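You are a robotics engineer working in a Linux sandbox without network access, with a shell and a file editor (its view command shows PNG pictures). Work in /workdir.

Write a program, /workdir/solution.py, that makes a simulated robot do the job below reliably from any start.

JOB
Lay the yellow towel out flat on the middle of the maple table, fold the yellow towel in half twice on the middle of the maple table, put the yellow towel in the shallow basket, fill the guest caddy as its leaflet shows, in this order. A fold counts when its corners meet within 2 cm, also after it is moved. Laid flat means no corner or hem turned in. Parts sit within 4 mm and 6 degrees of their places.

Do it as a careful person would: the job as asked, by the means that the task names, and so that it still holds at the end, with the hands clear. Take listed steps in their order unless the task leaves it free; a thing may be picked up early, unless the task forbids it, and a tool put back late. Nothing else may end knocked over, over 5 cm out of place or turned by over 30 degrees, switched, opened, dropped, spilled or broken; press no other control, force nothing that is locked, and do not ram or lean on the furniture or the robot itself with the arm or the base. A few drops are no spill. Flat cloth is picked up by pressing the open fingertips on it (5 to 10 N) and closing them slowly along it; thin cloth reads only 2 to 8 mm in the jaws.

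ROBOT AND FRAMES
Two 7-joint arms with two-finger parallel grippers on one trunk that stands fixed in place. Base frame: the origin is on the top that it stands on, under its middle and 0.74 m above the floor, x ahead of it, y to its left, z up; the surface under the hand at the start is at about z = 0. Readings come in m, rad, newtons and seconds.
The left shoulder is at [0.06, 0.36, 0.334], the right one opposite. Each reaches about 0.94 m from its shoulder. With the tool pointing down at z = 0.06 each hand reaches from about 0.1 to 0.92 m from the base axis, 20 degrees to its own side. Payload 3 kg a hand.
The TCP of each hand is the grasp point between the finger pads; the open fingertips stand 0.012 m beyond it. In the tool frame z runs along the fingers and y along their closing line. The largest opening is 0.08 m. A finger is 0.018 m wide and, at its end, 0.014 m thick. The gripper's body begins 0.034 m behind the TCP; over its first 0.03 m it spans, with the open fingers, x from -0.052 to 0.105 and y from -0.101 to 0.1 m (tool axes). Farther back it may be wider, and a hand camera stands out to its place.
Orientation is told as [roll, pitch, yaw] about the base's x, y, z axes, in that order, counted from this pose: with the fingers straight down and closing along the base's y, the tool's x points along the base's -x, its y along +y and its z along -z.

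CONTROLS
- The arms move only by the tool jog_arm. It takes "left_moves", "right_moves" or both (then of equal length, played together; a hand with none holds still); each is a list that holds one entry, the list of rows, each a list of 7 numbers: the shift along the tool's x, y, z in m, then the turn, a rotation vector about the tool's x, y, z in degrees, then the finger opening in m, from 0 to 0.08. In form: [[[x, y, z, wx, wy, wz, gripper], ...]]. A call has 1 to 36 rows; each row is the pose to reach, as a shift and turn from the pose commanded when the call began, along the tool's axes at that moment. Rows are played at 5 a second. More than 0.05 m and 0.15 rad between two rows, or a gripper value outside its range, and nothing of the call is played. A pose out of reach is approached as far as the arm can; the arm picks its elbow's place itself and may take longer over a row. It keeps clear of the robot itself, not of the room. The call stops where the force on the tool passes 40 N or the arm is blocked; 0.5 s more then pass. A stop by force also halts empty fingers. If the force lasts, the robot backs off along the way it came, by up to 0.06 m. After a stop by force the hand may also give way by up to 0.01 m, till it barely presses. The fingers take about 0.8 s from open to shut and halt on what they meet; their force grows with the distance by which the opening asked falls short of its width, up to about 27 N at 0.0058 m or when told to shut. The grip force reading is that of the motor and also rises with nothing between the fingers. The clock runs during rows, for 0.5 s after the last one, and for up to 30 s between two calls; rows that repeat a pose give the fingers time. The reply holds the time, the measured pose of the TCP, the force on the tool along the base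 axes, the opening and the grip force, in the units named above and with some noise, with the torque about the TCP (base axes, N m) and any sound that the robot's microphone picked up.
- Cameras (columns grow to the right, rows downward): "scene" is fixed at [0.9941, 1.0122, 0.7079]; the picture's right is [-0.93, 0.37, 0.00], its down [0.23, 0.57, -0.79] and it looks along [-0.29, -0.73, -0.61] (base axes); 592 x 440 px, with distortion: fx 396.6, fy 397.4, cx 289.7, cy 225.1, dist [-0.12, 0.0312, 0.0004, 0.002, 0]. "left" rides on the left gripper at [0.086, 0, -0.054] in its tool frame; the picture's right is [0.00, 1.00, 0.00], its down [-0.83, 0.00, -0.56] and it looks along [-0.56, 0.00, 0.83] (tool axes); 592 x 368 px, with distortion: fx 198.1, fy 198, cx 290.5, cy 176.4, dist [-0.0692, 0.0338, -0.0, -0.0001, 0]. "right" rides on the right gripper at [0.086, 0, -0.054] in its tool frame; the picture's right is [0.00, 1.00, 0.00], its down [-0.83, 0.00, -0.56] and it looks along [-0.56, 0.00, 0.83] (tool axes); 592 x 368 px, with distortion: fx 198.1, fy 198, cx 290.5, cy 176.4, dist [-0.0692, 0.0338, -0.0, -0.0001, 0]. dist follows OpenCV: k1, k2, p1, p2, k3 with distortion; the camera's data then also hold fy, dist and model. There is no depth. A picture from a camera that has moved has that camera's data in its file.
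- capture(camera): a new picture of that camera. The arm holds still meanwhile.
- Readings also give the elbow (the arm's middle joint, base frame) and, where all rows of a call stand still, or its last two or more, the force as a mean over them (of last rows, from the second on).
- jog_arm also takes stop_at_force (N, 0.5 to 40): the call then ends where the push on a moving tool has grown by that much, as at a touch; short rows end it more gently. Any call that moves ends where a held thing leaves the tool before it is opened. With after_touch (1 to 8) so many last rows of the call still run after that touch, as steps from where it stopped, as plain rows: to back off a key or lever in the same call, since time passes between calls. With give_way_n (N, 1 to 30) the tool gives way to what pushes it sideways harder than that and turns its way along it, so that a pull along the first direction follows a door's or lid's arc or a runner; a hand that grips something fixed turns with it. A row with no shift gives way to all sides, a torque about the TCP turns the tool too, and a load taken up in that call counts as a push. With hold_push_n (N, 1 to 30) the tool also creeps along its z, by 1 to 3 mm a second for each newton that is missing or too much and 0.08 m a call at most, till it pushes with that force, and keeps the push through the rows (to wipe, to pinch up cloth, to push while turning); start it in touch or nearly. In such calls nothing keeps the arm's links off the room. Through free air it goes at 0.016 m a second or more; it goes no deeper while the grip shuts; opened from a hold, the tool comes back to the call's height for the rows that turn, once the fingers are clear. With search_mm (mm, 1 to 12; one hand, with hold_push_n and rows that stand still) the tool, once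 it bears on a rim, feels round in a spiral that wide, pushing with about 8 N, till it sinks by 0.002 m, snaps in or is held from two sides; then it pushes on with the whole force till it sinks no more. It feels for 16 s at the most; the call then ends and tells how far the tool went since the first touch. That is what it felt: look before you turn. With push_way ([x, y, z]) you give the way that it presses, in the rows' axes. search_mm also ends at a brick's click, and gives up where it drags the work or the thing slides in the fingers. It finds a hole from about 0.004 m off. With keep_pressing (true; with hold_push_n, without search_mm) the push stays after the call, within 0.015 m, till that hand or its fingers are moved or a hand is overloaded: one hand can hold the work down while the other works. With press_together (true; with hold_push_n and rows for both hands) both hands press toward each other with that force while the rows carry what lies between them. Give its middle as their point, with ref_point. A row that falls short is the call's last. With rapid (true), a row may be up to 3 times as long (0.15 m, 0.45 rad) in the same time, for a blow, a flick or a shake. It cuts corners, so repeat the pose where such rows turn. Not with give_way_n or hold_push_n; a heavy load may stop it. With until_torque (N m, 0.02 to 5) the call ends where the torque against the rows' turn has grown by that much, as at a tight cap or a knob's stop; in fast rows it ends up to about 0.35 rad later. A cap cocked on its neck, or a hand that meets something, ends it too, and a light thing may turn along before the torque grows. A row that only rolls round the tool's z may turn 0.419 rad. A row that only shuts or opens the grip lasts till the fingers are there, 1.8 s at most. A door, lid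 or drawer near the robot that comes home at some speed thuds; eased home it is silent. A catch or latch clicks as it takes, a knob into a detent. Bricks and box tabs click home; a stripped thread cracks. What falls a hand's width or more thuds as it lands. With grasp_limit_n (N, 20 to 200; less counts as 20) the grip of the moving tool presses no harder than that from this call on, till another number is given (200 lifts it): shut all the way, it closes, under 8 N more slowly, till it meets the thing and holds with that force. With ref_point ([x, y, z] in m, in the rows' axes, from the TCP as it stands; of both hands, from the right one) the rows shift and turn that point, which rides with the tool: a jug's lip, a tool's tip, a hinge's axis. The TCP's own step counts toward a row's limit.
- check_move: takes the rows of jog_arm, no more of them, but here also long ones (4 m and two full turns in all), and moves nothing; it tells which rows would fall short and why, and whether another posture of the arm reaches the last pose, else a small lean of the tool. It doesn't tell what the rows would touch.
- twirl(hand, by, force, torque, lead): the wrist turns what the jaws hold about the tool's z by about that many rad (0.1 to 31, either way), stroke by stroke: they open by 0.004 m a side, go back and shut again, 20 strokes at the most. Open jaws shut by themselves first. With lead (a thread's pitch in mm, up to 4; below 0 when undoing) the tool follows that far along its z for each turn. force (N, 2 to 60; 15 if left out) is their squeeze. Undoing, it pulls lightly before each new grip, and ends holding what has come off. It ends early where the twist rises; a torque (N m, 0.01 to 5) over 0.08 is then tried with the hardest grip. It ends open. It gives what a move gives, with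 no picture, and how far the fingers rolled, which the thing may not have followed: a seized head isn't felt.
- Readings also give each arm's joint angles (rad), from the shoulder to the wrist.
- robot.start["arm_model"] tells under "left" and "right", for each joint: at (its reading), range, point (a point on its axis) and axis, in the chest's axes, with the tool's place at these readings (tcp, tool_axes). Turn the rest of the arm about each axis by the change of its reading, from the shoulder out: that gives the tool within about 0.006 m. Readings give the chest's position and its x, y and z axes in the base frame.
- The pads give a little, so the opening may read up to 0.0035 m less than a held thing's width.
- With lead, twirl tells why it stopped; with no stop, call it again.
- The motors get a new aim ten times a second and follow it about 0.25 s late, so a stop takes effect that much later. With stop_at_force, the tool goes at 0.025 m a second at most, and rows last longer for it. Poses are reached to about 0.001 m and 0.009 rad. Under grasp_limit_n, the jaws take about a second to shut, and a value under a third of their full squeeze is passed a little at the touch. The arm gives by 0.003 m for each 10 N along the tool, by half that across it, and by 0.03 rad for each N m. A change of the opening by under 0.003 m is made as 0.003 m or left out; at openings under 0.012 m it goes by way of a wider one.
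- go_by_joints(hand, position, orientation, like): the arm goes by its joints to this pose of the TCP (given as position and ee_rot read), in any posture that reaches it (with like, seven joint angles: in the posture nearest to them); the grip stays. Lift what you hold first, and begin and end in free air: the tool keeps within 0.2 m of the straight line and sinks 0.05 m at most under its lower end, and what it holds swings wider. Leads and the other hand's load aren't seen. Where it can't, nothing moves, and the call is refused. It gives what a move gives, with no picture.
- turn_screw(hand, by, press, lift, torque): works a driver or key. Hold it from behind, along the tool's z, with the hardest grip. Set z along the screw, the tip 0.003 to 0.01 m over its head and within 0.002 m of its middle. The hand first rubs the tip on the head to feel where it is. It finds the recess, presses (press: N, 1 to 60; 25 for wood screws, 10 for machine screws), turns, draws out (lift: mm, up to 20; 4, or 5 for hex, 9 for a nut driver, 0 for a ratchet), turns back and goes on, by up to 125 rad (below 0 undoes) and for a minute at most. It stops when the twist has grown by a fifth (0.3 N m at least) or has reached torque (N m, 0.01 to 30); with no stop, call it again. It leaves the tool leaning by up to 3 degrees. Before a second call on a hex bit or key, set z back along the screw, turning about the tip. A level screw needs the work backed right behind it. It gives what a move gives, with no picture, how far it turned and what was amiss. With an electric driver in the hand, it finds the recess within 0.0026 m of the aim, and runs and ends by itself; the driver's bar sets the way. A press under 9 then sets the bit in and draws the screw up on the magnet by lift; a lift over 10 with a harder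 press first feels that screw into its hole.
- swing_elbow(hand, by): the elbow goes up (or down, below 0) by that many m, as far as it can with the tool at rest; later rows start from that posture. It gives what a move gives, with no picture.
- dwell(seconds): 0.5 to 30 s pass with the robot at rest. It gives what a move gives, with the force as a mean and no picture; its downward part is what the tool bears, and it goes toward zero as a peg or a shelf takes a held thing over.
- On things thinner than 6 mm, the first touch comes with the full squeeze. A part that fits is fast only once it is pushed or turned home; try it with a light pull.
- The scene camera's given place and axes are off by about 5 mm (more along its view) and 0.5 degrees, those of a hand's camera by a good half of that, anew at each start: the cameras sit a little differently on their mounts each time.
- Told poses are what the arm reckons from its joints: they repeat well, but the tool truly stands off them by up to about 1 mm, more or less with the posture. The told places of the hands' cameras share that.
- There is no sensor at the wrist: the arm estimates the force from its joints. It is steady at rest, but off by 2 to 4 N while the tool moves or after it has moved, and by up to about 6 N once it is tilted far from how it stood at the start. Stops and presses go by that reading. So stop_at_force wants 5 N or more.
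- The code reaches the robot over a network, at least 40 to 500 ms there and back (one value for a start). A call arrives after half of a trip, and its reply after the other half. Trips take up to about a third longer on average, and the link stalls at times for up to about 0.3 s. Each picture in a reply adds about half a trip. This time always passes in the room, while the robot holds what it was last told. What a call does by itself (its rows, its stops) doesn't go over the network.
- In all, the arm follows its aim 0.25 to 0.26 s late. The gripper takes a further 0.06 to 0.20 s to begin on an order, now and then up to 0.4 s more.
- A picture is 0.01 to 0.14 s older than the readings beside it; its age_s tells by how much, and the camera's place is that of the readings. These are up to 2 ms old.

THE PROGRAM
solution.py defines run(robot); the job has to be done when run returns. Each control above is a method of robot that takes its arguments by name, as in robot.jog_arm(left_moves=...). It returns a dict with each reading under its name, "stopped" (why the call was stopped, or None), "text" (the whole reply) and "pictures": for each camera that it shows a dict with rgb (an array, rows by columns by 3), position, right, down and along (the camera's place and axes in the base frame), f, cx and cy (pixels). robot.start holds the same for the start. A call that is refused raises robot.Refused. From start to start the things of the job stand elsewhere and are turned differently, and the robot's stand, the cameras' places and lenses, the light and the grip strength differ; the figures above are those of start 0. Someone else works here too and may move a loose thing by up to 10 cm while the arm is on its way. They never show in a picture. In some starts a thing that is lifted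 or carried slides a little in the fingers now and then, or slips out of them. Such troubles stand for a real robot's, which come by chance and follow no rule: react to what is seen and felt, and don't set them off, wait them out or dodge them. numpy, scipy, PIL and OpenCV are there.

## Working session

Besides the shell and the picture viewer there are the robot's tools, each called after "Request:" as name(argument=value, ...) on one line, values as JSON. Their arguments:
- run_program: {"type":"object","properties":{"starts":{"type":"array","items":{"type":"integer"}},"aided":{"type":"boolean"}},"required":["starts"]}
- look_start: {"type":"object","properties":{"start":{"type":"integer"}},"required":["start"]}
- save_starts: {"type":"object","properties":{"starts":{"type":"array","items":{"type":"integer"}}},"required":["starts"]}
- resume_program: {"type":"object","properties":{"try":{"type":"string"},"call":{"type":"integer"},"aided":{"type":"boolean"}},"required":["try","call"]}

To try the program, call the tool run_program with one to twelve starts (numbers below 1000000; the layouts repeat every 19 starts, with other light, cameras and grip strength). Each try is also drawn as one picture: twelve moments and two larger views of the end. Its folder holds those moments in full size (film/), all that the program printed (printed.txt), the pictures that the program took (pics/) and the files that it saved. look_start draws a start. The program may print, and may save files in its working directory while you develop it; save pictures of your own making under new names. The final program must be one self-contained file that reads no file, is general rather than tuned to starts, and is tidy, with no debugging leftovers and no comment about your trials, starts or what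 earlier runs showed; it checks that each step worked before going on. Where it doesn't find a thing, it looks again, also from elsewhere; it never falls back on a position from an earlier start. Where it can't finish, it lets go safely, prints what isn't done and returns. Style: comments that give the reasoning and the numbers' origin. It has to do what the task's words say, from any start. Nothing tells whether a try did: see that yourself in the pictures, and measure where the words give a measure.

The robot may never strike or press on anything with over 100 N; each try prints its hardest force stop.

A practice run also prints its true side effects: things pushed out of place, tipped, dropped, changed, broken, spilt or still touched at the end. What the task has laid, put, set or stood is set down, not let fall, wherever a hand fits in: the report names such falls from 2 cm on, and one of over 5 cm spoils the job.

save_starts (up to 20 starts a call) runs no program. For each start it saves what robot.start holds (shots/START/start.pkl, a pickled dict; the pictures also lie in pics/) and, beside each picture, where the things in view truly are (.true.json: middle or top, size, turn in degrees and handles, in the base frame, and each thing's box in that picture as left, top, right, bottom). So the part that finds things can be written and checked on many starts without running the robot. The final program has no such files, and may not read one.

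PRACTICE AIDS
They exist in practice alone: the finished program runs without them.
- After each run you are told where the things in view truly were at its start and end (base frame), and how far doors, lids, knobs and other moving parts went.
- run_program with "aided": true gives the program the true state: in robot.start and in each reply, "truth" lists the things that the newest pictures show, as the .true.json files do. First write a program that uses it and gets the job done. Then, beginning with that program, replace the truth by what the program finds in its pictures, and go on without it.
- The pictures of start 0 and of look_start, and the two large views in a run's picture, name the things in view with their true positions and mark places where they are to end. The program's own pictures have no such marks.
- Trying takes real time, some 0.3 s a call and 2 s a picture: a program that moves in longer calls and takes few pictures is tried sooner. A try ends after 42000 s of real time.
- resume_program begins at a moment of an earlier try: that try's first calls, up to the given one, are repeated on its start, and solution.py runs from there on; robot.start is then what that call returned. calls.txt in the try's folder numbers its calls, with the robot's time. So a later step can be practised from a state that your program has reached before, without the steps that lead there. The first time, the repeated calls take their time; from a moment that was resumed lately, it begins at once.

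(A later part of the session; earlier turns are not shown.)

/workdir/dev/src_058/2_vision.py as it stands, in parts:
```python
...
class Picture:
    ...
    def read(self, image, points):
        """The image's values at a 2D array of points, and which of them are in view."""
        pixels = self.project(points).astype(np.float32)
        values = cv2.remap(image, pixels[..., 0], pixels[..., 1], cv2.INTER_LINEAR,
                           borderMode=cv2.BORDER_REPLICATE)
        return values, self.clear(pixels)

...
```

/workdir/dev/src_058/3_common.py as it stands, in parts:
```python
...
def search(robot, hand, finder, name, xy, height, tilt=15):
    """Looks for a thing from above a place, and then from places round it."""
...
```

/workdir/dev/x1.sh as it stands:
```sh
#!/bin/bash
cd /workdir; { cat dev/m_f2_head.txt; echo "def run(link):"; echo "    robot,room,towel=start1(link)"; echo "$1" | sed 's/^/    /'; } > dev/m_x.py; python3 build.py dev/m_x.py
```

View /workdir/v/a.png

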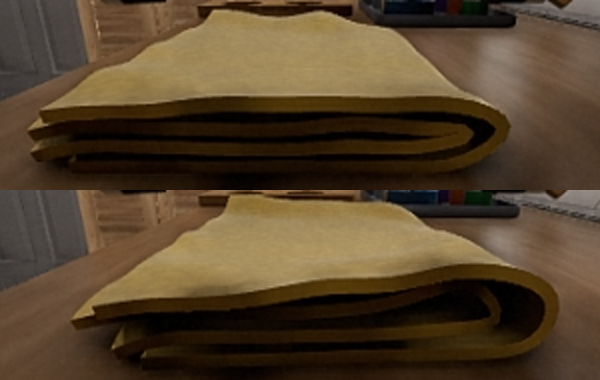

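```bash
cd /workdir; dev/x1.sh 'box=fold1(towel,Box(np.array([.591,.298]),90.13,np.array([.206,.1407])),skew=-4)
fold2(towel,box,Pinch(.056,.023,10),inset=(.02,.02),bias=.005,out=(.025,30),path=((.025,.08,30),(-.04,.042,25),(-.1,.034,15),(-.218,.032,10)))'
```

```text
UNDEFINED _ORD in corners
1699 lines
```

Request:
resume_program(try="058_start415", call=94, aided=true)

```text
start 415: the program ran to its end; ended at 254 s after 41 calls; force stops 0; side effects: towel basket was pushed out of place; picture: runs/066_start415/film.png
truly, at the start (base frame, m): yellow towel middle [0.537, 0.279, 0.022], its own corners [[0.521, 0.218, 0.003], [0.447, 0.337, 0.004], [0.51, 0.342, 0.041], [0.593, 0.185, 0.003]], 29% lying open; middle of the maple table top [0.46, 0.28, 0.0], turned 90.0 degrees; towel basket top [0.525, 0.553, 0.008], turned 65.0 degrees; bamboo guest caddy middle [0.637, -0.123, 0.008], turned -179.0 degrees; mini shampoo middle [0.408, 0.008, 0.043], turned 90.0 degrees; mini lotion middle [0.408, -0.148, 0.043], turned 90.0 degrees; mini body wash middle [0.408, -0.042, 0.043], turned 90.0 degrees; votive candle middle [0.408, -0.095, 0.025], turned 90.0 degrees; round guest dish middle [0.478, -0.006, 0.015], turned 90.0 degrees; guest cup middle [0.478, -0.136, 0.039], turned 90.0 degrees; round guest soap middle [0.48, -0.073, 0.015], turned 90.0 degrees; gray toiletry tray middle [0.445, -0.07, 0.007], turned 90.0 degrees; shallow basket middle [0.525, 0.553, 0.023], turned 65.0 degrees; guest caddy leaflet middle [0.205, 0.037, 0.133], turned 93.0 degrees; red t-shirt middle [0.347, -0.361, 0.036], its own corners (two of the hem, then the upper outer ends) [[0.426, -0.357, 0.005], [0.354, -0.365, 0.005], [0.298, -0.263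, 0.005], [0.402, -0.438, 0.005]], the middle of its top edge [0.263, -0.338, 0.009], 20% lying open; small wash tub middle [0.35, -0.352, 0.023], turned 90.0 degrees
truly, at the end (base frame, m): yellow towel middle [0.585, 0.246, 0.011], its own corners [[0.641, 0.346, 0.003], [0.654, 0.34, 0.003], [0.654, 0.341, 0.011], [0.646, 0.347, 0.019]], 28% lying open; middle of the maple table top [0.46, 0.28, 0.0], turned 90.0 degrees; towel basket top [0.219, 0.615, 0.008], turned 179.0 degrees; bamboo guest caddy middle [0.637, -0.123, 0.008], turned -179.0 degrees; mini shampoo middle [0.408, 0.008, 0.043], turned 90.0 degrees; mini lotion middle [0.408, -0.148, 0.043], turned 90.0 degrees; mini body wash middle [0.408, -0.042, 0.043], turned 90.0 degrees; votive candle middle [0.408, -0.095, 0.025], turned 90.0 degrees; round guest dish middle [0.478, -0.006, 0.015], turned 90.0 degrees; guest cup middle [0.478, -0.136, 0.039], turned 90.0 degrees; round guest soap middle [0.48, -0.073, 0.015], turned 90.0 degrees; gray toiletry tray middle [0.445, -0.07, 0.007], turned 90.0 degrees; red t-shirt middle [0.347, -0.361, 0.036], its own corners (two of the hem, then the upper outer ends) [[0.426, -0.357, 0.005], [0.354, -0.365, 0.005], [0.298, -0.263, 0.005], [0.402, -0.438, 0.005]], the middle of its top edge [0.263, -0.338, 0.009], 20% lying open; small wash tub middle [0.35, -0.352, 0.023], turned 90.0 degrees; guest caddy leaflet middle [0.205, 0.037, 0.133], turned 93.0 degrees
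hang GAP2 [0,0] [7,0] [[775,418,31],[764,416,31],[773,141,27],[780,141,30]]
laid GAP2 [2,3] [2,3] [[721,414,12],[719,411,6],[718,135,3],[720,138,8]]
free GAP2 [2,3] [2,3] [[721,414,12],[719,411,6],[718,135,3],[720,138,8]]
start x 721 719 718 720 | y 414 411 135 138 | z 12 6 3 8 | gap 279 w 45.8 45.7 at 718 273
pinch x 726 724 721 724 | y 394 391 156 161 | z 11 5 3 8 | gap 238 w 10.7 11.3 at 722 274
laid x -12 0 0 -8 | y 4 0 0 6 | z 3 3 11 19 | gap 14 w 7.7 7.7 at 650 344
free x -13 0 0 -8 | y 6 0 0 6 | z 3 3 11 19 | gap 14 w 45.6 45.6 at 654 340
```

```bash
cd /workdir; grep "pinched\|check" runs/066_start415/log.txt
```

```text
 pinched m0 [712.4,298.5,16.9,6.4,-184.3] [472.2,298.9,17.1,6.2,-3.8]
check 2 [-0.5,3.8] 5.079 [0.619,0.278] 89.92
 pinched m0 [703.7,272.5,22.3,10.7,-180.4] [538.1,273.8,21.1,11.3,-0.4]
```

```bash
cd /workdir; cat > dev/t27.py <<'E'
import glob,re,sys,numpy as np
I=lambda a:' '.join('%3d'%round(x) for x in a)
G=lambda l:np.array(eval(re.search(r'\[\[.*\]\]',l).group()),float)
for run in sys.argv[1:]:
  for f in sorted(glob.glob('/workdir/runs/%s_*/log.txt'%run)):
    L=[l for l in open(f) if 'merit' not in l]; name=f.split('/')[3][9:]
    for i,l in enumerate(L):
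        if l.startswith('pinch t') and '[[' in l:
            try:
                j=max(k for k in range(i) if L[k].startswith('check 4')); e=min(k for k in range(i,len(L)) if L[k].startswith('check 4'))
            except ValueError: continue
            C=G(L[j-1]); o=np.argsort(C[:,2]); t,h=o[3],o[2]
            if (t-h)%2==0: h=o[1]
            O=[(h+2)%4,(t+2)%4,h,t]
            if np.linalg.norm(C[:,None,:2]-C[:,:2],axis=-1).max()>35: continue
            row=name
            for k,c in ((j-1,j),(i,j),(i+1,e),(e-1,e)):
                if '[[' not in L[k]: continue
                w=L[c].split(); mid=np.array(eval(w[4]))*1000; ang=np.radians(float(w[5])); u=np.array([np.cos(ang),np.sin(ang)])
                u*=np.sign((G(L[c-1])[:,:2].mean(0)-mid)@u); C=G(L[k])[O]; row+=' |'+I((C[:,:2]-C[1:3,:2].mean(0))@u)
                if k==i+1: row+=' z'+I(C[:,2])
            print(row,L[i-1].split(',')[2:4])
E
python3 dev/t27.py 057 058; grep -n "" runs/066_start415/calls.txt | tail -12 | cut -d: -f2 | tr '\n' ';'
```

```text
399 |  5   1  -1   9 |  7  -2   2   8 | 13  -2   2   7 z 11  16  22  33 | 13  -2   2  15 ['25.2', '17.4']
400 |  4  -1   1   6 |  8  -3   3   8 | 16  -4   4   9 z 11  14  20  27 | 11  -4   4  17 ['24.6', '15.5']
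402 |  5   0   0   2 |  4  -1   1  11 |  9   3  -3  12 z 10  11  16  27 |  2  -1   1   3 ['24.9', '19.6']
403 |  6   0   0   7 | 10  -1   1  12 | 22   1  -1  17 z 15  12  21  33 | 19  -5   5  20 ['24.6', '17.7']
404 |  5   0   0   5 |  4   1  -1   5 | 13   4  -4   9 z 11  11  16  23 | 12   2  -2  13 ['25.5', '18.5']
405 |  5  -1   1  10 |  7  -2   2   6 | 27  -1   1  14 z 14  12  20  23 | 17  -5   5  21 ['25.0', '16.8']
406 | -1   1  -1   7 | -1   1  -1  10 | -2   1  -1   4 z 11  16  25  28 | -6   1  -1  14 ['25.4', '17.8']
408 |  4   0   0   1 |  2  -1   1   8 |  1  -3   3   4 z 10  11  18  27 |-18  -7   7   8 ['27.3', '19.0']
408 |  4  -1   1   3 |  8  -1   1   5 | 15   1  -1   4 z 11  11  17  25 | 12  -1   1   9 ['25.5', '17.0']
412 |  4  -1   1   6 |  7  -1   1   5 | 15   1  -1   3 z 11  11  18  28 | 14   1  -1  11 ['25.5', '16.4']
414 |  2  -1   1   6 |  2  -4   4  12 |  2  -4   4  11 z 10  11  17  24 | -2  -5   5   8 ['27.0', '22.2']
415 |  5   0   0   2 |  4   0   0   9 |  5   5  -5   6 z 10  16  19  28 | -2   3  -3  -2 ['25.7', '18.2']
124 234.5 s capture;125 236.2 s jog_arm;126 240.7 s jog_arm;127 244.6 s jog_arm;128 244.6 s capture;129 247.4 s jog_arm;130 248.7 s jog_arm;131 248.8 s capture;132 251.1 s jog_arm;133 252.0 s jog_arm;134 252.1 s capture;135 254.0 s jog_arm;
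```

```bash
cd /workdir; python3 - <<'E'
s=open('dev/t27.py').read()
s=s.replace("print(row,L[i-1].split(',')[2:4])","""p=np.array(eval(re.search(r'\\[.*\\]',L[i-1]).group())); w=L[j].split(); mid=np.array(eval(w[4]))*1000; ang=np.radians(float(w[5])); u=np.array([np.cos(ang),np.sin(ang)]); v=np.array([-u[1],u[0]])
            C=G(L[j-1])[O]; m=C[1:3,:2].mean(0); u*=np.sign((m-mid)@u); v*=np.sign((m-mid)@v)
            print(row,'| in',I([(m-p[:2])@u,(m-p[:2])@v]),'z,w',p[2:4])""")
open('dev/t27.py','w').write(s)
E
python3 dev/t27.py 058; grep -n "LAYER\|TOWEL_HALF =\|BASKET_FLOOR" src/2_vision.py | head
```

```text
399 |  5   1  -1   9 |  7  -2   2   8 | 13  -2   2   7 z 11  16  22  33 | 13  -2   2  15 | in  46  39 z,w [25.2 17.4]
400 |  4  -1   1   6 |  8  -3   3   8 | 16  -4   4   9 z 11  14  20  27 | 11  -4   4  17 | in  48  38 z,w [24.6 15.5]
402 |  5   0   0   2 |  4  -1   1  11 |  9   3  -3  12 z 10  11  16  27 |  2  -1   1   3 | in  53  41 z,w [24.9 19.6]
403 |  6   0   0   7 | 10  -1   1  12 | 22   1  -1  17 z 15  12  21  33 | 19  -5   5  20 | in  47  37 z,w [24.6 17.7]
404 |  5   0   0   5 |  4   1  -1   5 | 13   4  -4   9 z 11  11  16  23 | 12   2  -2  13 | in  51  37 z,w [25.5 18.5]
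405 |  5  -1   1  10 |  7  -2   2   6 | 27  -1   1  14 z 14  12  20  23 | 17  -5   5  21 | in  47  46 z,w [25.  16.8]
406 | -1   1  -1   7 | -1   1  -1  10 | -2   1  -1   4 z 11  16  25  28 | -6   1  -1  14 | in  46  38 z,w [25.4 17.8]
408 |  4   0   0   1 |  2  -1   1   8 |  1  -3   3   4 z 10  11  18  27 |-18  -7   7   8 | in  51  40 z,w [27.3 19. ]
408 |  4  -1   1   3 |  8  -1   1   5 | 15   1  -1   4 z 11  11  17  25 | 12  -1   1   9 | in  48  39 z,w [25.5 17. ]
412 |  4  -1   1   6 |  7  -1   1   5 | 15   1  -1   3 z 11  11  18  28 | 14   1  -1  11 | in  48  40 z,w [25.5 16.4]
414 |  2  -1   1   6 |  2  -4   4  12 |  2  -4   4  11 z 10  11  17  24 | -2  -5   5   8 | in  49  40 z,w [27.  22.2]
415 |  5   0   0   2 |  4   0   0   9 |  5   5  -5   6 z 10  16  19  28 | -2   3  -3  -2 | in  50  40 z,w [25.7 18.2]
124:BASKET_HALF, BASKET_FLOOR, BASKET_RIM = (0.153, 0.118), 0.008, 0.046
310:TOWEL_HALF = np.array([0.208, 0.136])
311:LAYER = 0.0065  # what each layer of the towel adds to the height
375:    cloth = picture.read(np.float32(towel_mask(picture)), at(points, LAYER))[0]
376:    light = ndimage.gaussian_filter1d(picture.read(picture.tints(), at(points, LAYER))[0][..., 2], 1, axis=0)
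```

```bash
cd /workdir; for s in 506 501; do echo == $s; grep -v "merit\|basket now\|slide grip" runs/059_start$s/log.txt | sed 's/\[\[.*\]\]//' | cut -c1-150 | uniq | head -75; done
```

```text
== 506
room 0.1678 0.736 (array([0.522, 0.5  ]), 5.0) (array([ 0.44, -0.18]), 89.0) (array([ 0.611, -0.208]), -86.0) [0.277,0.701] [0.541,0.901]
towel plan [0.579,0.192] 0.1916 0.05159
look t=49/232 a0.29 200x166@544,183,79 f35  0.29 
 pinched m1 [522.1,260.1,22.1,7.6,-63.2]
 hangs 0.459
trailed t=78/613 a1.65 1393x151@631,761,80 f96  0.41 
 pinched m1 [520.6,101.9,18.1,8.3,120.8]
 taut 0.349 0.4411 0.459 0.004 0.0076
look t=110/1032 a0.60 390x242@673,186,119 f156  0.61 
 hem -6.053 [0.708,-0.025] [0.72,0.41] True True
 pinched m1 [709.4,372.0,15.0,6.8,-2.1] [691.5,-1.9,21.9,7.6,-1.3]
 taut 0.3 0.3891 0.39 0.0065 0.0072
look t=143/1404 a0.63 387x249@671,180,121 f143  0.64 
 pinched m1 [508.3,272.5,15.5,6.5,-195.6]
SHORT stopped in row 3 (left hand): the held thing left the tool; the commanded pose is now the measured one [0.507,0.272,0.141,0.507,0.272,0.141] [0.
Trouble: stopped in row 3 (left hand): the held thing left the tool; the commanded pose is now the measured one. 
look t=167/1580 a0.65 382x253@642,182,123 f132  0.66 
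 pinched m1 [469.8,268.9,15.6,7.2,-195.2]
 hangs 0.4283
trailed t=200/1956 a1.18 1173x119@608,665,77 f62  0.32 
 pinched m1 [509.9,121.4,18.5,6.8,120.1]
 taut 0.3183 0.4288 0.4283 0.0032 0
Trouble: the towel slid out of the fingers. 
look t=241/2387 a0.28 241x142@582,172,107 f41  0.28 
 pinched m1 [567.2,264.9,22.1,8.3,76.0]
 hangs 0.4376
trailed t=270/2684 a1.32 1233x128@636,728,83 f79  0.3 
 pinched m1 [595.7,130.3,18.8,7.9,97.5]
 taut 0.3276 0.4374 0.4376 0.0072 0.0047
look t=301/2942 a0.58 458x155@618,178,92 f92  0.59 
 hem -4.912 [0.702,-0.041] [0.713,0.397] True True
 pinched m1 [700.1,384.5,15.6,7.6,-1.7] [687.9,-6.7,19.0,7.2,-1.4]
 taut 0.3 0.3893 0.39 0.0065 0.0047
look t=336/3218 a0.61 397x268@679,190,115 f163  0.63 
 pinched m1 [696.1,1.2,17.5,6.5,-91.5]
 hangs 0.4421
trailed t=369/3505 a1.00 1372x94@625,771,82 f93  0.27 
 pinched m1 [528.8,103.8,20.9,8.6,85.9]
 taut 0.3321 0.4229 0.4421 0 0.0072
Trouble: the towel slid out of the fingers. 
Trouble: go_by_joints was refused: it found no way there; nothing moved. 
Trouble: the towel would not lie flat. 
Trouble: go_by_joints was refused: it found no way there; nothing moved. 
Trouble: the towel would not lie flat. 
Trouble: go_by_joints was refused: it found no way there; nothing moved. 
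Trouble: the towel would not lie flat. 
Trouble: go_by_joints was refused: it found no way there; nothing moved. 
Trouble: the towel would not lie flat. 
END t=436/3940   0.26 
== 501
room 0.1747 0.738 (array([0.48, 0.44]), 4.0) (array([ 0.446, -0.167]), 88.0) (array([ 0.605, -0.069]), 88.0) [0.237,0.629] [0.517,0.861]
towel plan [0.581,0.278] 0.2976 0.09211
look t=57/282 a0.28 196x171@542,183,87 f46  0.3 
 pinched m1 [467.9,224.2,20.3,8.8,-200.2]
 hangs 0.4529
trailed t=91/743 a1.52 1431x152@631,928,80 f129  0.27 
 pinched m1 [544.9,244.6,16.5,0.0,110.2]
Trouble: a pinch came up empty. 
trailed t=116/1158 a1.53 1421x155@632,927,80 f130  0.27 
 pinched m2 [549.5,254.4,17.6,6.8,1.5]
 taut 0.3429 0.3876 0.4529 0.007 0.0067
look t=149/1603 a0.55 397x150@665,295,81 f81  0.56 
 hem -3.712 [0.703,0.081] [0.761,0.41] True True
 pinched m1 [742.1,392.0,20.3,7.6,-9.9] [705.5,122.1,19.4,6.8,-9.8]
 taut 0.2347 0.318 0.39 0.0061 0.0043
look t=194/2097 a0.57 412x159@647,314,89 f71  0.58 
 pinched m1 [603.1,429.9,17.7,7.6,-13.8]
 hangs 0.3802
look t=235/2496 a0.30 266x151@552,367,93 f71  0.3 
 pinched m1 [520.9,255.4,16.2,3.4,-100.3]
 hangs 0.5116
trailed t=263/2731 a1.71 1403x172@628,929,80 f139  0.34 
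 pinched m1 [539.9,259.2,16.7,5.9,108.0]
SHORT stopped in row 3 (right hand): the held thing left the tool; the commanded pose is now the measured one [0.538,0.258,0.075,0.54,0.259,0.147] [0.
Trouble: stopped in row 3 (right hand): the held thing left the tool; the commanded pose is now the measured one. 
trailed t=283/2906 a1.79 1402x179@631,930,80 f136  0.34 
 pinched m2 [539.9,260.6,16.7,6.5,-0.2]
 taut 0.4016 0.4606 0.5116 0.0027 0.0067
look t=317/3185 a0.58 441x170@625,293,91 f86  0.6 
 hem -6.346 [0.492,0.213] [0.699,0.538] True True
 pinched m1 [682.3,498.3,18.6,8.5,-32.4] [526.5,235.1,16.4,6.5,-32.0]
 taut 0.2667 0.3068 0.39 0.0081 0.0059
look t=355/3524 a0.82 402x235@613,278,88 f17  0.84 
 hem -7.848 [0.492,0.088] [0.521,0.489] True True
 pinched m1 [527.4,446.0,16.0,7.9,-4.4] [507.4,130.6,16.5,7.9,-3.9]
 taut 0.2753 0.3032 0.39 0.0041 0.0061
look t=392/3834 a0.94 398x272@586,271,91 f43  0.96 
 hem -7.899 [0.712,0.069] [0.709,0.474] True True
 pinched m1 [701.0,437.2,15.8,6.3,0.3] [702.6,110.2,17.1,0.0,0.7]
Trouble: a pinch came up empty. 
look t=420/4024 a0.94 400x270@586,272,91 f37  0.96 
 hem -7.41 [0.72,0.082] [0.714,0.47] True True
 pinched m2 [700.3,428.7,16.0,7.0,0.4] [702.4,124.9,18.2,7.4,1.2]
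 taut 0.2629 0.2977 0.39 0.0063 0.0032
look t=458/4376 a0.77 401x216@545,264,86 f14  0.78 
 pinched m1 [626.9,431.6,15.7,7.4,46.1]
 hangs 0.4429
trailed t=493/4732 a1.22 1269x178@589,788,86 f171  0.46 
 pinched m1 [489.0,180.4,15.6,7.7,62.3]
 taut 0.3329 0.442 0.4429 0.0034 0.0045
look t=527/5075 a0.56 420x173@612,302,90 f77  0.58 
 hem -5.996 [0.699,0.057] [0.49,0.393] True True
 pinched m1 [522.2,367.7,15.9,7.2,32.1] [684.1,103.5,21.2,7.7,32.1]
 taut 0.2694 0.3055 0.39 0.004 0.0068
look t=562/5377 a0.76 388x224@615,282,90 f21  0.77 
 hem -7.285 [0.528,0.08] [0.512,0.472] True True
 pinched m1 [530.7,444.3,16.0,7.0,2.5] [534.6,121.3,16.3,6.5,2.4]
SHORT stopped in row 3 (left hand): the held thing left the tool; the commanded pose is now the measured one [0.53,0.445,0.069,0.531,0.444,0.116] [0.5
Trouble: stopped in row 3 (left hand): the held thing left the tool; the commanded pose is now the measured one. 
look t=601/5645 a0.45 242x239@623,251,115 f55  0.45 
 pinched m2 [581.3,131.0,22.5,8.8,-214.5]
 hangs 0.4057
look t=642/5944 a0.41 330x152@555,359,84 f41  0.42 
 pinched m1 [581.3,219.4,16.3,2.3,-54.2]
 hangs 0.4422
trailed t=675/6183 a1.55 1395x127@646,848,77 f74  0.29 
 pinched m1 [518.1,192.1,16.9,6.8,112.1]
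 taut 0.3322 0.442 0.4422 0.0023 0.0063
look t=709/6457 a0.48 431x144@621,302,91 f95  0.51 
 pinched m1 [577.4,388.0,17.9,2.2,-13.6]
Trouble: the towel does not hang from the hand. 
look t=736/6615 a0.27 192x168@585,64,153 f41  0.26 
 pinched m1 [637.5,100.3,19.0,7.6,42.8]
 hangs 0.4122
look t=772/6928 a0.35 327x131@564,354,77 f60  0.37 
```

```bash
cd /workdir; cat > dev/t28.py <<'E'
import glob,re,sys,numpy as np
G=lambda l:np.array(eval(re.search(r'\[\[.*\]\]',l).group()),float)
for run in sys.argv[1:]:
  for f in sorted(glob.glob('/workdir/runs/%s_*/log.txt'%run)):
    L=[l for l in open(f) if 'merit' not in l]; name=f.split('/')[3][9:]
    for i,l in enumerate(L[:-2]):
        if l.startswith('check 1') and L[i+1].startswith(' pinched') and '[[' in L[i-1]:
            e=[k for k in range(i+1,min(i+9,len(L))) if L[k].startswith('check')]
            if not e or not L[e[0]].startswith('check 2'): print(name,'no fold',[x[:40] for x in L[i+1:i+4]]); continue
            C=G(L[i-1]); P=np.array([eval(x) for x in re.findall(r'\[[^\]]*\]',L[i+1])]); 
            lo,hi=np.argsort(C[:,1])[:2],np.argsort(C[:,1])[2:]; lo=lo[np.argsort(C[lo,0])]; hi=hi[np.argsort(C[hi,0])]
            M=(C[lo]+C[hi])/2; P=P[np.argsort(P[:,0])]; off=P[:,1]-np.interp(P[:,0],M[:,0],M[:,1]); w=l.split(); w2=L[e[0]].split()
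            print(name,'flat',w[2],'f%.0f'%float(w[3]),'len',np.linalg.norm(C[lo,:2]-C[hi,:2],axis=1).round().astype(int),'line off',off.round().astype(int),'w',P[:,3],'->',L[e[0]-1].split('GAP2')[-1].strip()[:24],w2[2],'f%.0f'%float(w2[3]))
E
python3 dev/t28.py 057 058 059
```

```text
399 flat [6.4,12.7] f12 len [396 417] line off [-3 -5] w [6.5 6.5] -> [-1,1] [2,2] [-1.723,0.305] f7
399 flat [6.2,12.7] f12 len [398 418] line off [-1 -5] w [6.8 7.3] -> [1,2] [7,3] [-1.082,0.049] f6
400 flat [4.2,7.3] f9 len [400 417] line off [-3 -4] w [5.9 5.9] -> [1,2] [0,2] [0.6,-2.6] f5
400 flat [-0.1,7.5] f10 len [389 415] line off [-4 -5] w [6.8 6.5] -> [0,-5] [1,-3] [-2.1,-1.2] f6
401 flat [-10.6,-2.6] f12 len [392 416] line off [-1 -7] w [6.7 6.7] -> [0,0] [7,18] [9.7,-3.8] f20
401 flat [-11.7,-1.8] f14 len [379 415] line off [-8 -5] w [5.8 5.4] -> [-2,-2] [3,1] [2.0,-0.3] f5
401 flat [-10.3,0.2] f10 len [396 417] line off [-4 -6] w [6.1 6.7] -> [-18,-11] [3,-9] [1.4,-3.1] f11
402 flat [-6.0,4.6] f15 len [387 414] line off [ 1 -7] w [7.  6.4] -> [-2,4] [1,3] [2.5,2.1] f6
403 flat [-1.0,10.4] f13 len [391 417] line off [-3 -5] w [6.2 4.4] -> [2,-4] [3,-2] [-2.2,0.7] f5
404 flat [-4.1,-1.6] f12 len [389 416] line off [ 0 -3] w [4.2 4.2] -> [2,-2] [1,-2] [2.3,-3.2] f9
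405 flat [0.5,7.5] f9 len [398 417] line off [-5 -4] w [6.  7.6] -> [0,4] [2,2] [-0.186,-0.732] f5
406 flat [3.4,8.8] f11 len [395 416] line off [-2 -4] w [6.7 6.5] -> [0,4] [3,4] [0.777,-1.521] f6
406 flat [2.2,10.0] f11 len [397 417] line off [-3 -5] w [6.7 7.2] -> [3,-1] [10,3] [-0.859,-1.559] f8
408 flat [3.6,9.5] f10 len [398 415] line off [-3 -5] w [5.7 6.3] -> [2,2] [-2,-1] [-0.533,-0.379] f7
408 flat [3.0,9.5] f9 len [399 416] line off [-3 -4] w [6.3 7.3] -> [1,2] [-1,3] [-0.116,-0.433] f6
412 flat [5.9,12.7] f11 len [398 416] line off [-2 -6] w [4.6 6.3] -> [-1,0] [3,1] [-0.571,1.297] f8
414 flat [0.8,6.1] f8 len [399 416] line off [6 5] w [6.7 4.4] -> [2,1] [-2,2] [0.15,-0.389] f8
415 flat [3.9,9.4] f10 len [401 416] line off [-3 -1] w [6.6 6.2] -> [1,1] [3,2] [-0.132,-0.544] f5
500 flat [0.0,5.1] f13 len [388 416] line off [ -1 -14] w [4.4 4.3] -> [25,-22] [8,20] [7.9,0.5] f17
500 flat [0.2,7.7] f10 len [389 417] line off [ -7 -12] w [4.3 7. ] -> [-18,1] [-19,4] [-0.146,0.124] f8
502 flat [-1.0,5.0] f9 len [398 416] line off [ -6 -11] w [6.5 4.1] -> [27,-21] [5,19] [5.3,0.2] f18
503 flat [-0.6,3.3] f12 len [393 417] line off [ -3 -12] w [7.1 6.7] -> [32,-8] [-31,5] [3.2,13.7] f11
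504 flat [-1.1,5.8] f10 len [398 417] line off [ -6 -10] w [5.9 6.3] -> [33,-23] [6,23] [8.2,-1.3] f17
505 flat [3.7,9.5] f9 len [400 418] line off [-7 -9] w [5.5 4.2] -> [-18,17] [2,12] [1.9,-5.3] f14
507 flat [-1.6,4.8] f9 len [402 418] line off [ -4 -10] w [7.6 4.2] -> [-28,21] [6,20] [4.9,-0.4] f15
507 flat [-2.6,4.7] f10 len [401 417] line off [ -4 -13] w [5.7 6.7] -> [4,27] [0,0] [7.8,-1.8] f17
508 flat [1.1,7.7] f9 len [399 416] line off [ -5 -11] w [4.4 7.8] -> [33,-30] [4,30] [10.0,3.5] f20
508 flat [0.5,8.9] f11 len [394 417] line off [ -6 -13] w [7.1 4.1] -> [-26,18] [4,15] [0.4,-4.0] f12
509 flat [-9.1,0.7] f14 len [379 415] line off [ 4 14] w [6.5 6.8] -> [-27,2] [26,-5] [1.6,13.0] f11
510 flat [-0.1,8.6] f10 len [392 416] line off [ -7 -11] w [6.8 6.2] -> [-17,3] [-16,5] [-0.495,-0.194] f10
511 flat [-1.8,5.5] f11 len [392 417] line off [ -6 -12] w [4.2 5.7] -> [-33,5] [-25,6] [-0.5,10.6] f12
```

```bash
cd /workdir; sed -n 305,406p src/2_vision.py
```

```text
    return place if merit > 0.15 and share > 0.45 and abs(place[2] - foot) < 0.008 else None


# ------------------------------------------------------------------------------ cloth

TOWEL_HALF = np.array([0.208, 0.136])
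LAYER = 0.0065  # what each layer of the towel adds to the height
STEP = 0.002  # between the points of an outline


def yellowness(picture):
    """About 0 on wood, 0.65 on the towel and 0.35 in its deepest shadows."""
    tints = picture.tints()
    return -(tints[..., 0] + tints[..., 1]) * (tints[..., 0] > -0.45)


def towel_mask(picture):
    yellow = yellowness(picture)
    patches, count = ndimage.label(yellow > 0.31)
    sizes = np.bincount(patches[yellow > 0.48], minlength=count + 1)
    return ndimage.binary_fill_holes(patches == sizes.argmax()) if sizes.max() > 150 else None


def find_outline(picture, z=0.005):
    """The towel's outline on a level plane, as points in counter-clockwise order."""
    mask = towel_mask(picture)
    if mask is None:
        return None
    fine = cv2.resize(cv2.GaussianBlur(np.float32(mask), (0, 0), 0.7), None, fx=3, fy=3) > 0.5
    contour = max(cv2.findContours(np.uint8(fine), cv2.RETR_EXTERNAL, cv2.CHAIN_APPROX_NONE)[0], key=len)
    points = ndimage.gaussian_filter1d(picture.on_plane((contour[:, 0] - 1) / 3, z), 2, axis=0, mode="wrap")
    points = np.vstack([points, points[0]])[::1 if cv2.contourArea(np.float32(points), True) > 0 else -1]
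    run = np.r_[0, np.cumsum(np.linalg.norm(np.diff(points, axis=0), axis=1))]
    return np.column_stack([np.interp(np.arange(0, run[-1], STEP), run, c) for c in points.T])


def share_open(outline):
    """How much of the towel's area the outline encloses."""
    return cv2.contourArea(np.float32(outline)) / (4 * TOWEL_HALF.prod())


def depth_in(outline, points):
    contour = np.float32(outline * 1000)
    return np.array([cv2.pointPolygonTest(contour, tuple(p * 1000), True) for p in points]) / 1000


# sides: the directions in which the outline leaves the point, forwards and backwards.
# flaw is 0 for a right angle between straight sides and below 1 for a likely true corner.
Tip = namedtuple("Tip", "xy sides flaw")


def find_tips(outline):
    def opening(steps):
        back, ahead = (np.roll(outline, s, axis=0) - outline for s in (steps, -steps))
        return (bearing(back.T) - bearing(ahead.T)) % 360
    angles, tips = (opening(6) + opening(12)) / 2, []
    for i in np.flatnonzero((angles == ndimage.minimum_filter1d(angles, 15, mode="wrap")) & (angles < 140)):
        legs = [outline[(i + s * np.arange(3, 21)) % len(outline)] for s in (1, -1)]
        sides = [unit(leg[-4:].mean(axis=0) - leg[:4].mean(axis=0)) for leg in legs]
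        bend = max(np.abs((leg - leg.mean(axis=0)) @ [-s[1], s[0]]).max() for leg, s in zip(legs, sides))
        tips.append(Tip(outline[i], sides, abs(np.degrees(np.arccos(sides[0] @ sides[1])) - 88) / 30 + bend / 0.005))
    return tips


def trace_hem(picture, tip, side):
    """Follows the hem that leaves a corner, along the outline and on over other cloth, where
    it throws a thin shadow.  Returns its points and how clear it is, from 0 to 1."""
    along, across = tip.sides[side], way(bearing(tip.sides[side]) + (-90 if side else 90))
    s, t = np.arange(0, 0.44, 0.004), np.arange(-0.15, 0.15, 0.001)
    points = tip.xy + s[:, None, None] * along + t[:, None] * across
    cloth = picture.read(np.float32(towel_mask(picture)), at(points, LAYER))[0]
    light = ndimage.gaussian_filter1d(picture.read(picture.tints(), at(points, LAYER))[0][..., 2], 1, axis=0)

    def beside(values, steps):
        return np.roll(values, -steps, axis=-1)
    shadow = (np.minimum(beside(light, 4), beside(light, -5)) - light) * beside(cloth, 4)
    signs = np.maximum(beside(cloth, 3) - beside(cloth, -3), np.clip(shadow / 0.06, 0, 1))
    total, moves = [-np.abs(t) * 1000], []
    for row in signs[1:]:
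        options = np.array([beside(total[-1], k) - 0.1 * k * k for k in range(-2, 3)])
        moves.append(options.argmax(axis=0) - 2)
        total.append(options.max(axis=0) + row - 0.4)
    end, lane = np.unravel_index(np.argmax(total), signs.shape)
    lanes = [lane]
    for move in moves[:end][::-1]:
        lanes.insert(0, (lanes[0] + move[lanes[0]]) % len(t))
    return points[np.arange(end + 1), lanes], signs[np.arange(end + 1), lanes].mean()


def fit_cloth(outline):
    """The rectangle that fits an outline, with its long side first, and the largest distance
    of the outline from it or of its corners from the outline."""
    middle, size, angle = cv2.minAreaRect(np.float32(outline))
    if size[0] < size[1]:
        size, angle = size[::-1], angle + 90

    start = np.r_[middle, np.radians(angle), np.divide(size, 2)]

    def unpack(state):
        return Box(state[:2], nearest(np.degrees(state[2]), 90, 180), state[3:])
    box = unpack(robust_fit(lambda state: np.r_[unpack(state).gap(outline), 0.1 * (state - start)], start, 0.003))
    return box, max(np.abs(box.gap(outline)).max(), -depth_in(outline, box.corners()).min())
```

```bash
cd /workdir; cat > dev/t29.py <<'E'
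import glob,re,sys,numpy as np
G=lambda l:np.array(eval(re.search(r'\[\[.*\]\]',l).group()),float)
for run in sys.argv[1:]:
  for f in sorted(glob.glob('/workdir/runs/%s_*/log.txt'%run)):
    L=[l for l in open(f) if 'merit' not in l]; name=f.split('/')[3][9:]
    for i,l in enumerate(L[:-2]):
        if l.startswith('check 2') and L[i+1].startswith(' pinched') and '[[' in L[i-1]:
            e=[k for k in range(i+1,min(i+9,len(L))) if L[k].startswith('check')]
            C=G(L[i-1]); P=np.array([eval(x) for x in re.findall(r'\[[^\]]*\]',L[i+1])]); P=P[np.argsort(-P[:,0])]
            lo,hi=np.argsort(C[:,1])[:2],np.argsort(C[:,1])[2:]; lo=lo[np.argsort(C[lo,2])]; hi=hi[np.argsort(C[hi,2])]
            M=(C[lo]+C[hi])/2
            print(name,'shift %.0f'%(M[1,1]-M[0,1]),'pinch-lower %.0f'%(P[0,1]-M[0,1]),'inset',(M[:,0]-P[0,0]).round().astype(int),'w',P[:,3],'->',L[e[0]-1].split()[-1] if e else [x[:40] for x in L[i+2:i+4]])
E
python3 dev/t29.py 057 058
```

```text
399 shift 2 pinch-lower 2 inset [14 15] w [6.8 8.1] -> 0.26
399 shift 2 pinch-lower 0 inset [13 17] w [8.6 8.6] -> 18
400 shift 2 pinch-lower 2 inset [19 19] w [8.8 8.1] -> 0.26
400 shift -4 pinch-lower -2 inset [15 16] w [8.8 7.9] -> 19
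401 shift -0 pinch-lower -4 inset [22 22] w [7.4 8. ] -> 89
401 shift -10 pinch-lower -6 inset [23 15] w [8. 8.] -> 88
402 shift 4 pinch-lower 4 inset [17 17] w [9.5 8.6] -> 22
403 shift -3 pinch-lower -3 inset [14 17] w [9.1 8.6] -> 20
404 shift -2 pinch-lower -0 inset [17 19] w [9.2 8.7] -> 20
405 shift 3 pinch-lower 2 inset [18 19] w [9.  7.8] -> 14
406 shift 4 pinch-lower 4 inset [17 18] w [6.2 8.9] -> [1,9]
406 shift 1 pinch-lower 2 inset [12 18] w [8.4 7.7] -> 14
408 shift 0 pinch-lower 2 inset [14 14] w [10.   8.8] -> 20
408 shift 2 pinch-lower 2 inset [15 15] w [ 9.2 10.5] -> 19
412 shift 0 pinch-lower 1 inset [13 14] w [8.8 8. ] -> 19
414 shift 2 pinch-lower 2 inset [18 18] w [11.1  9.2] -> 14
415 shift 2 pinch-lower 1 inset [17 19] w [8.6 8.6] -> 19
```

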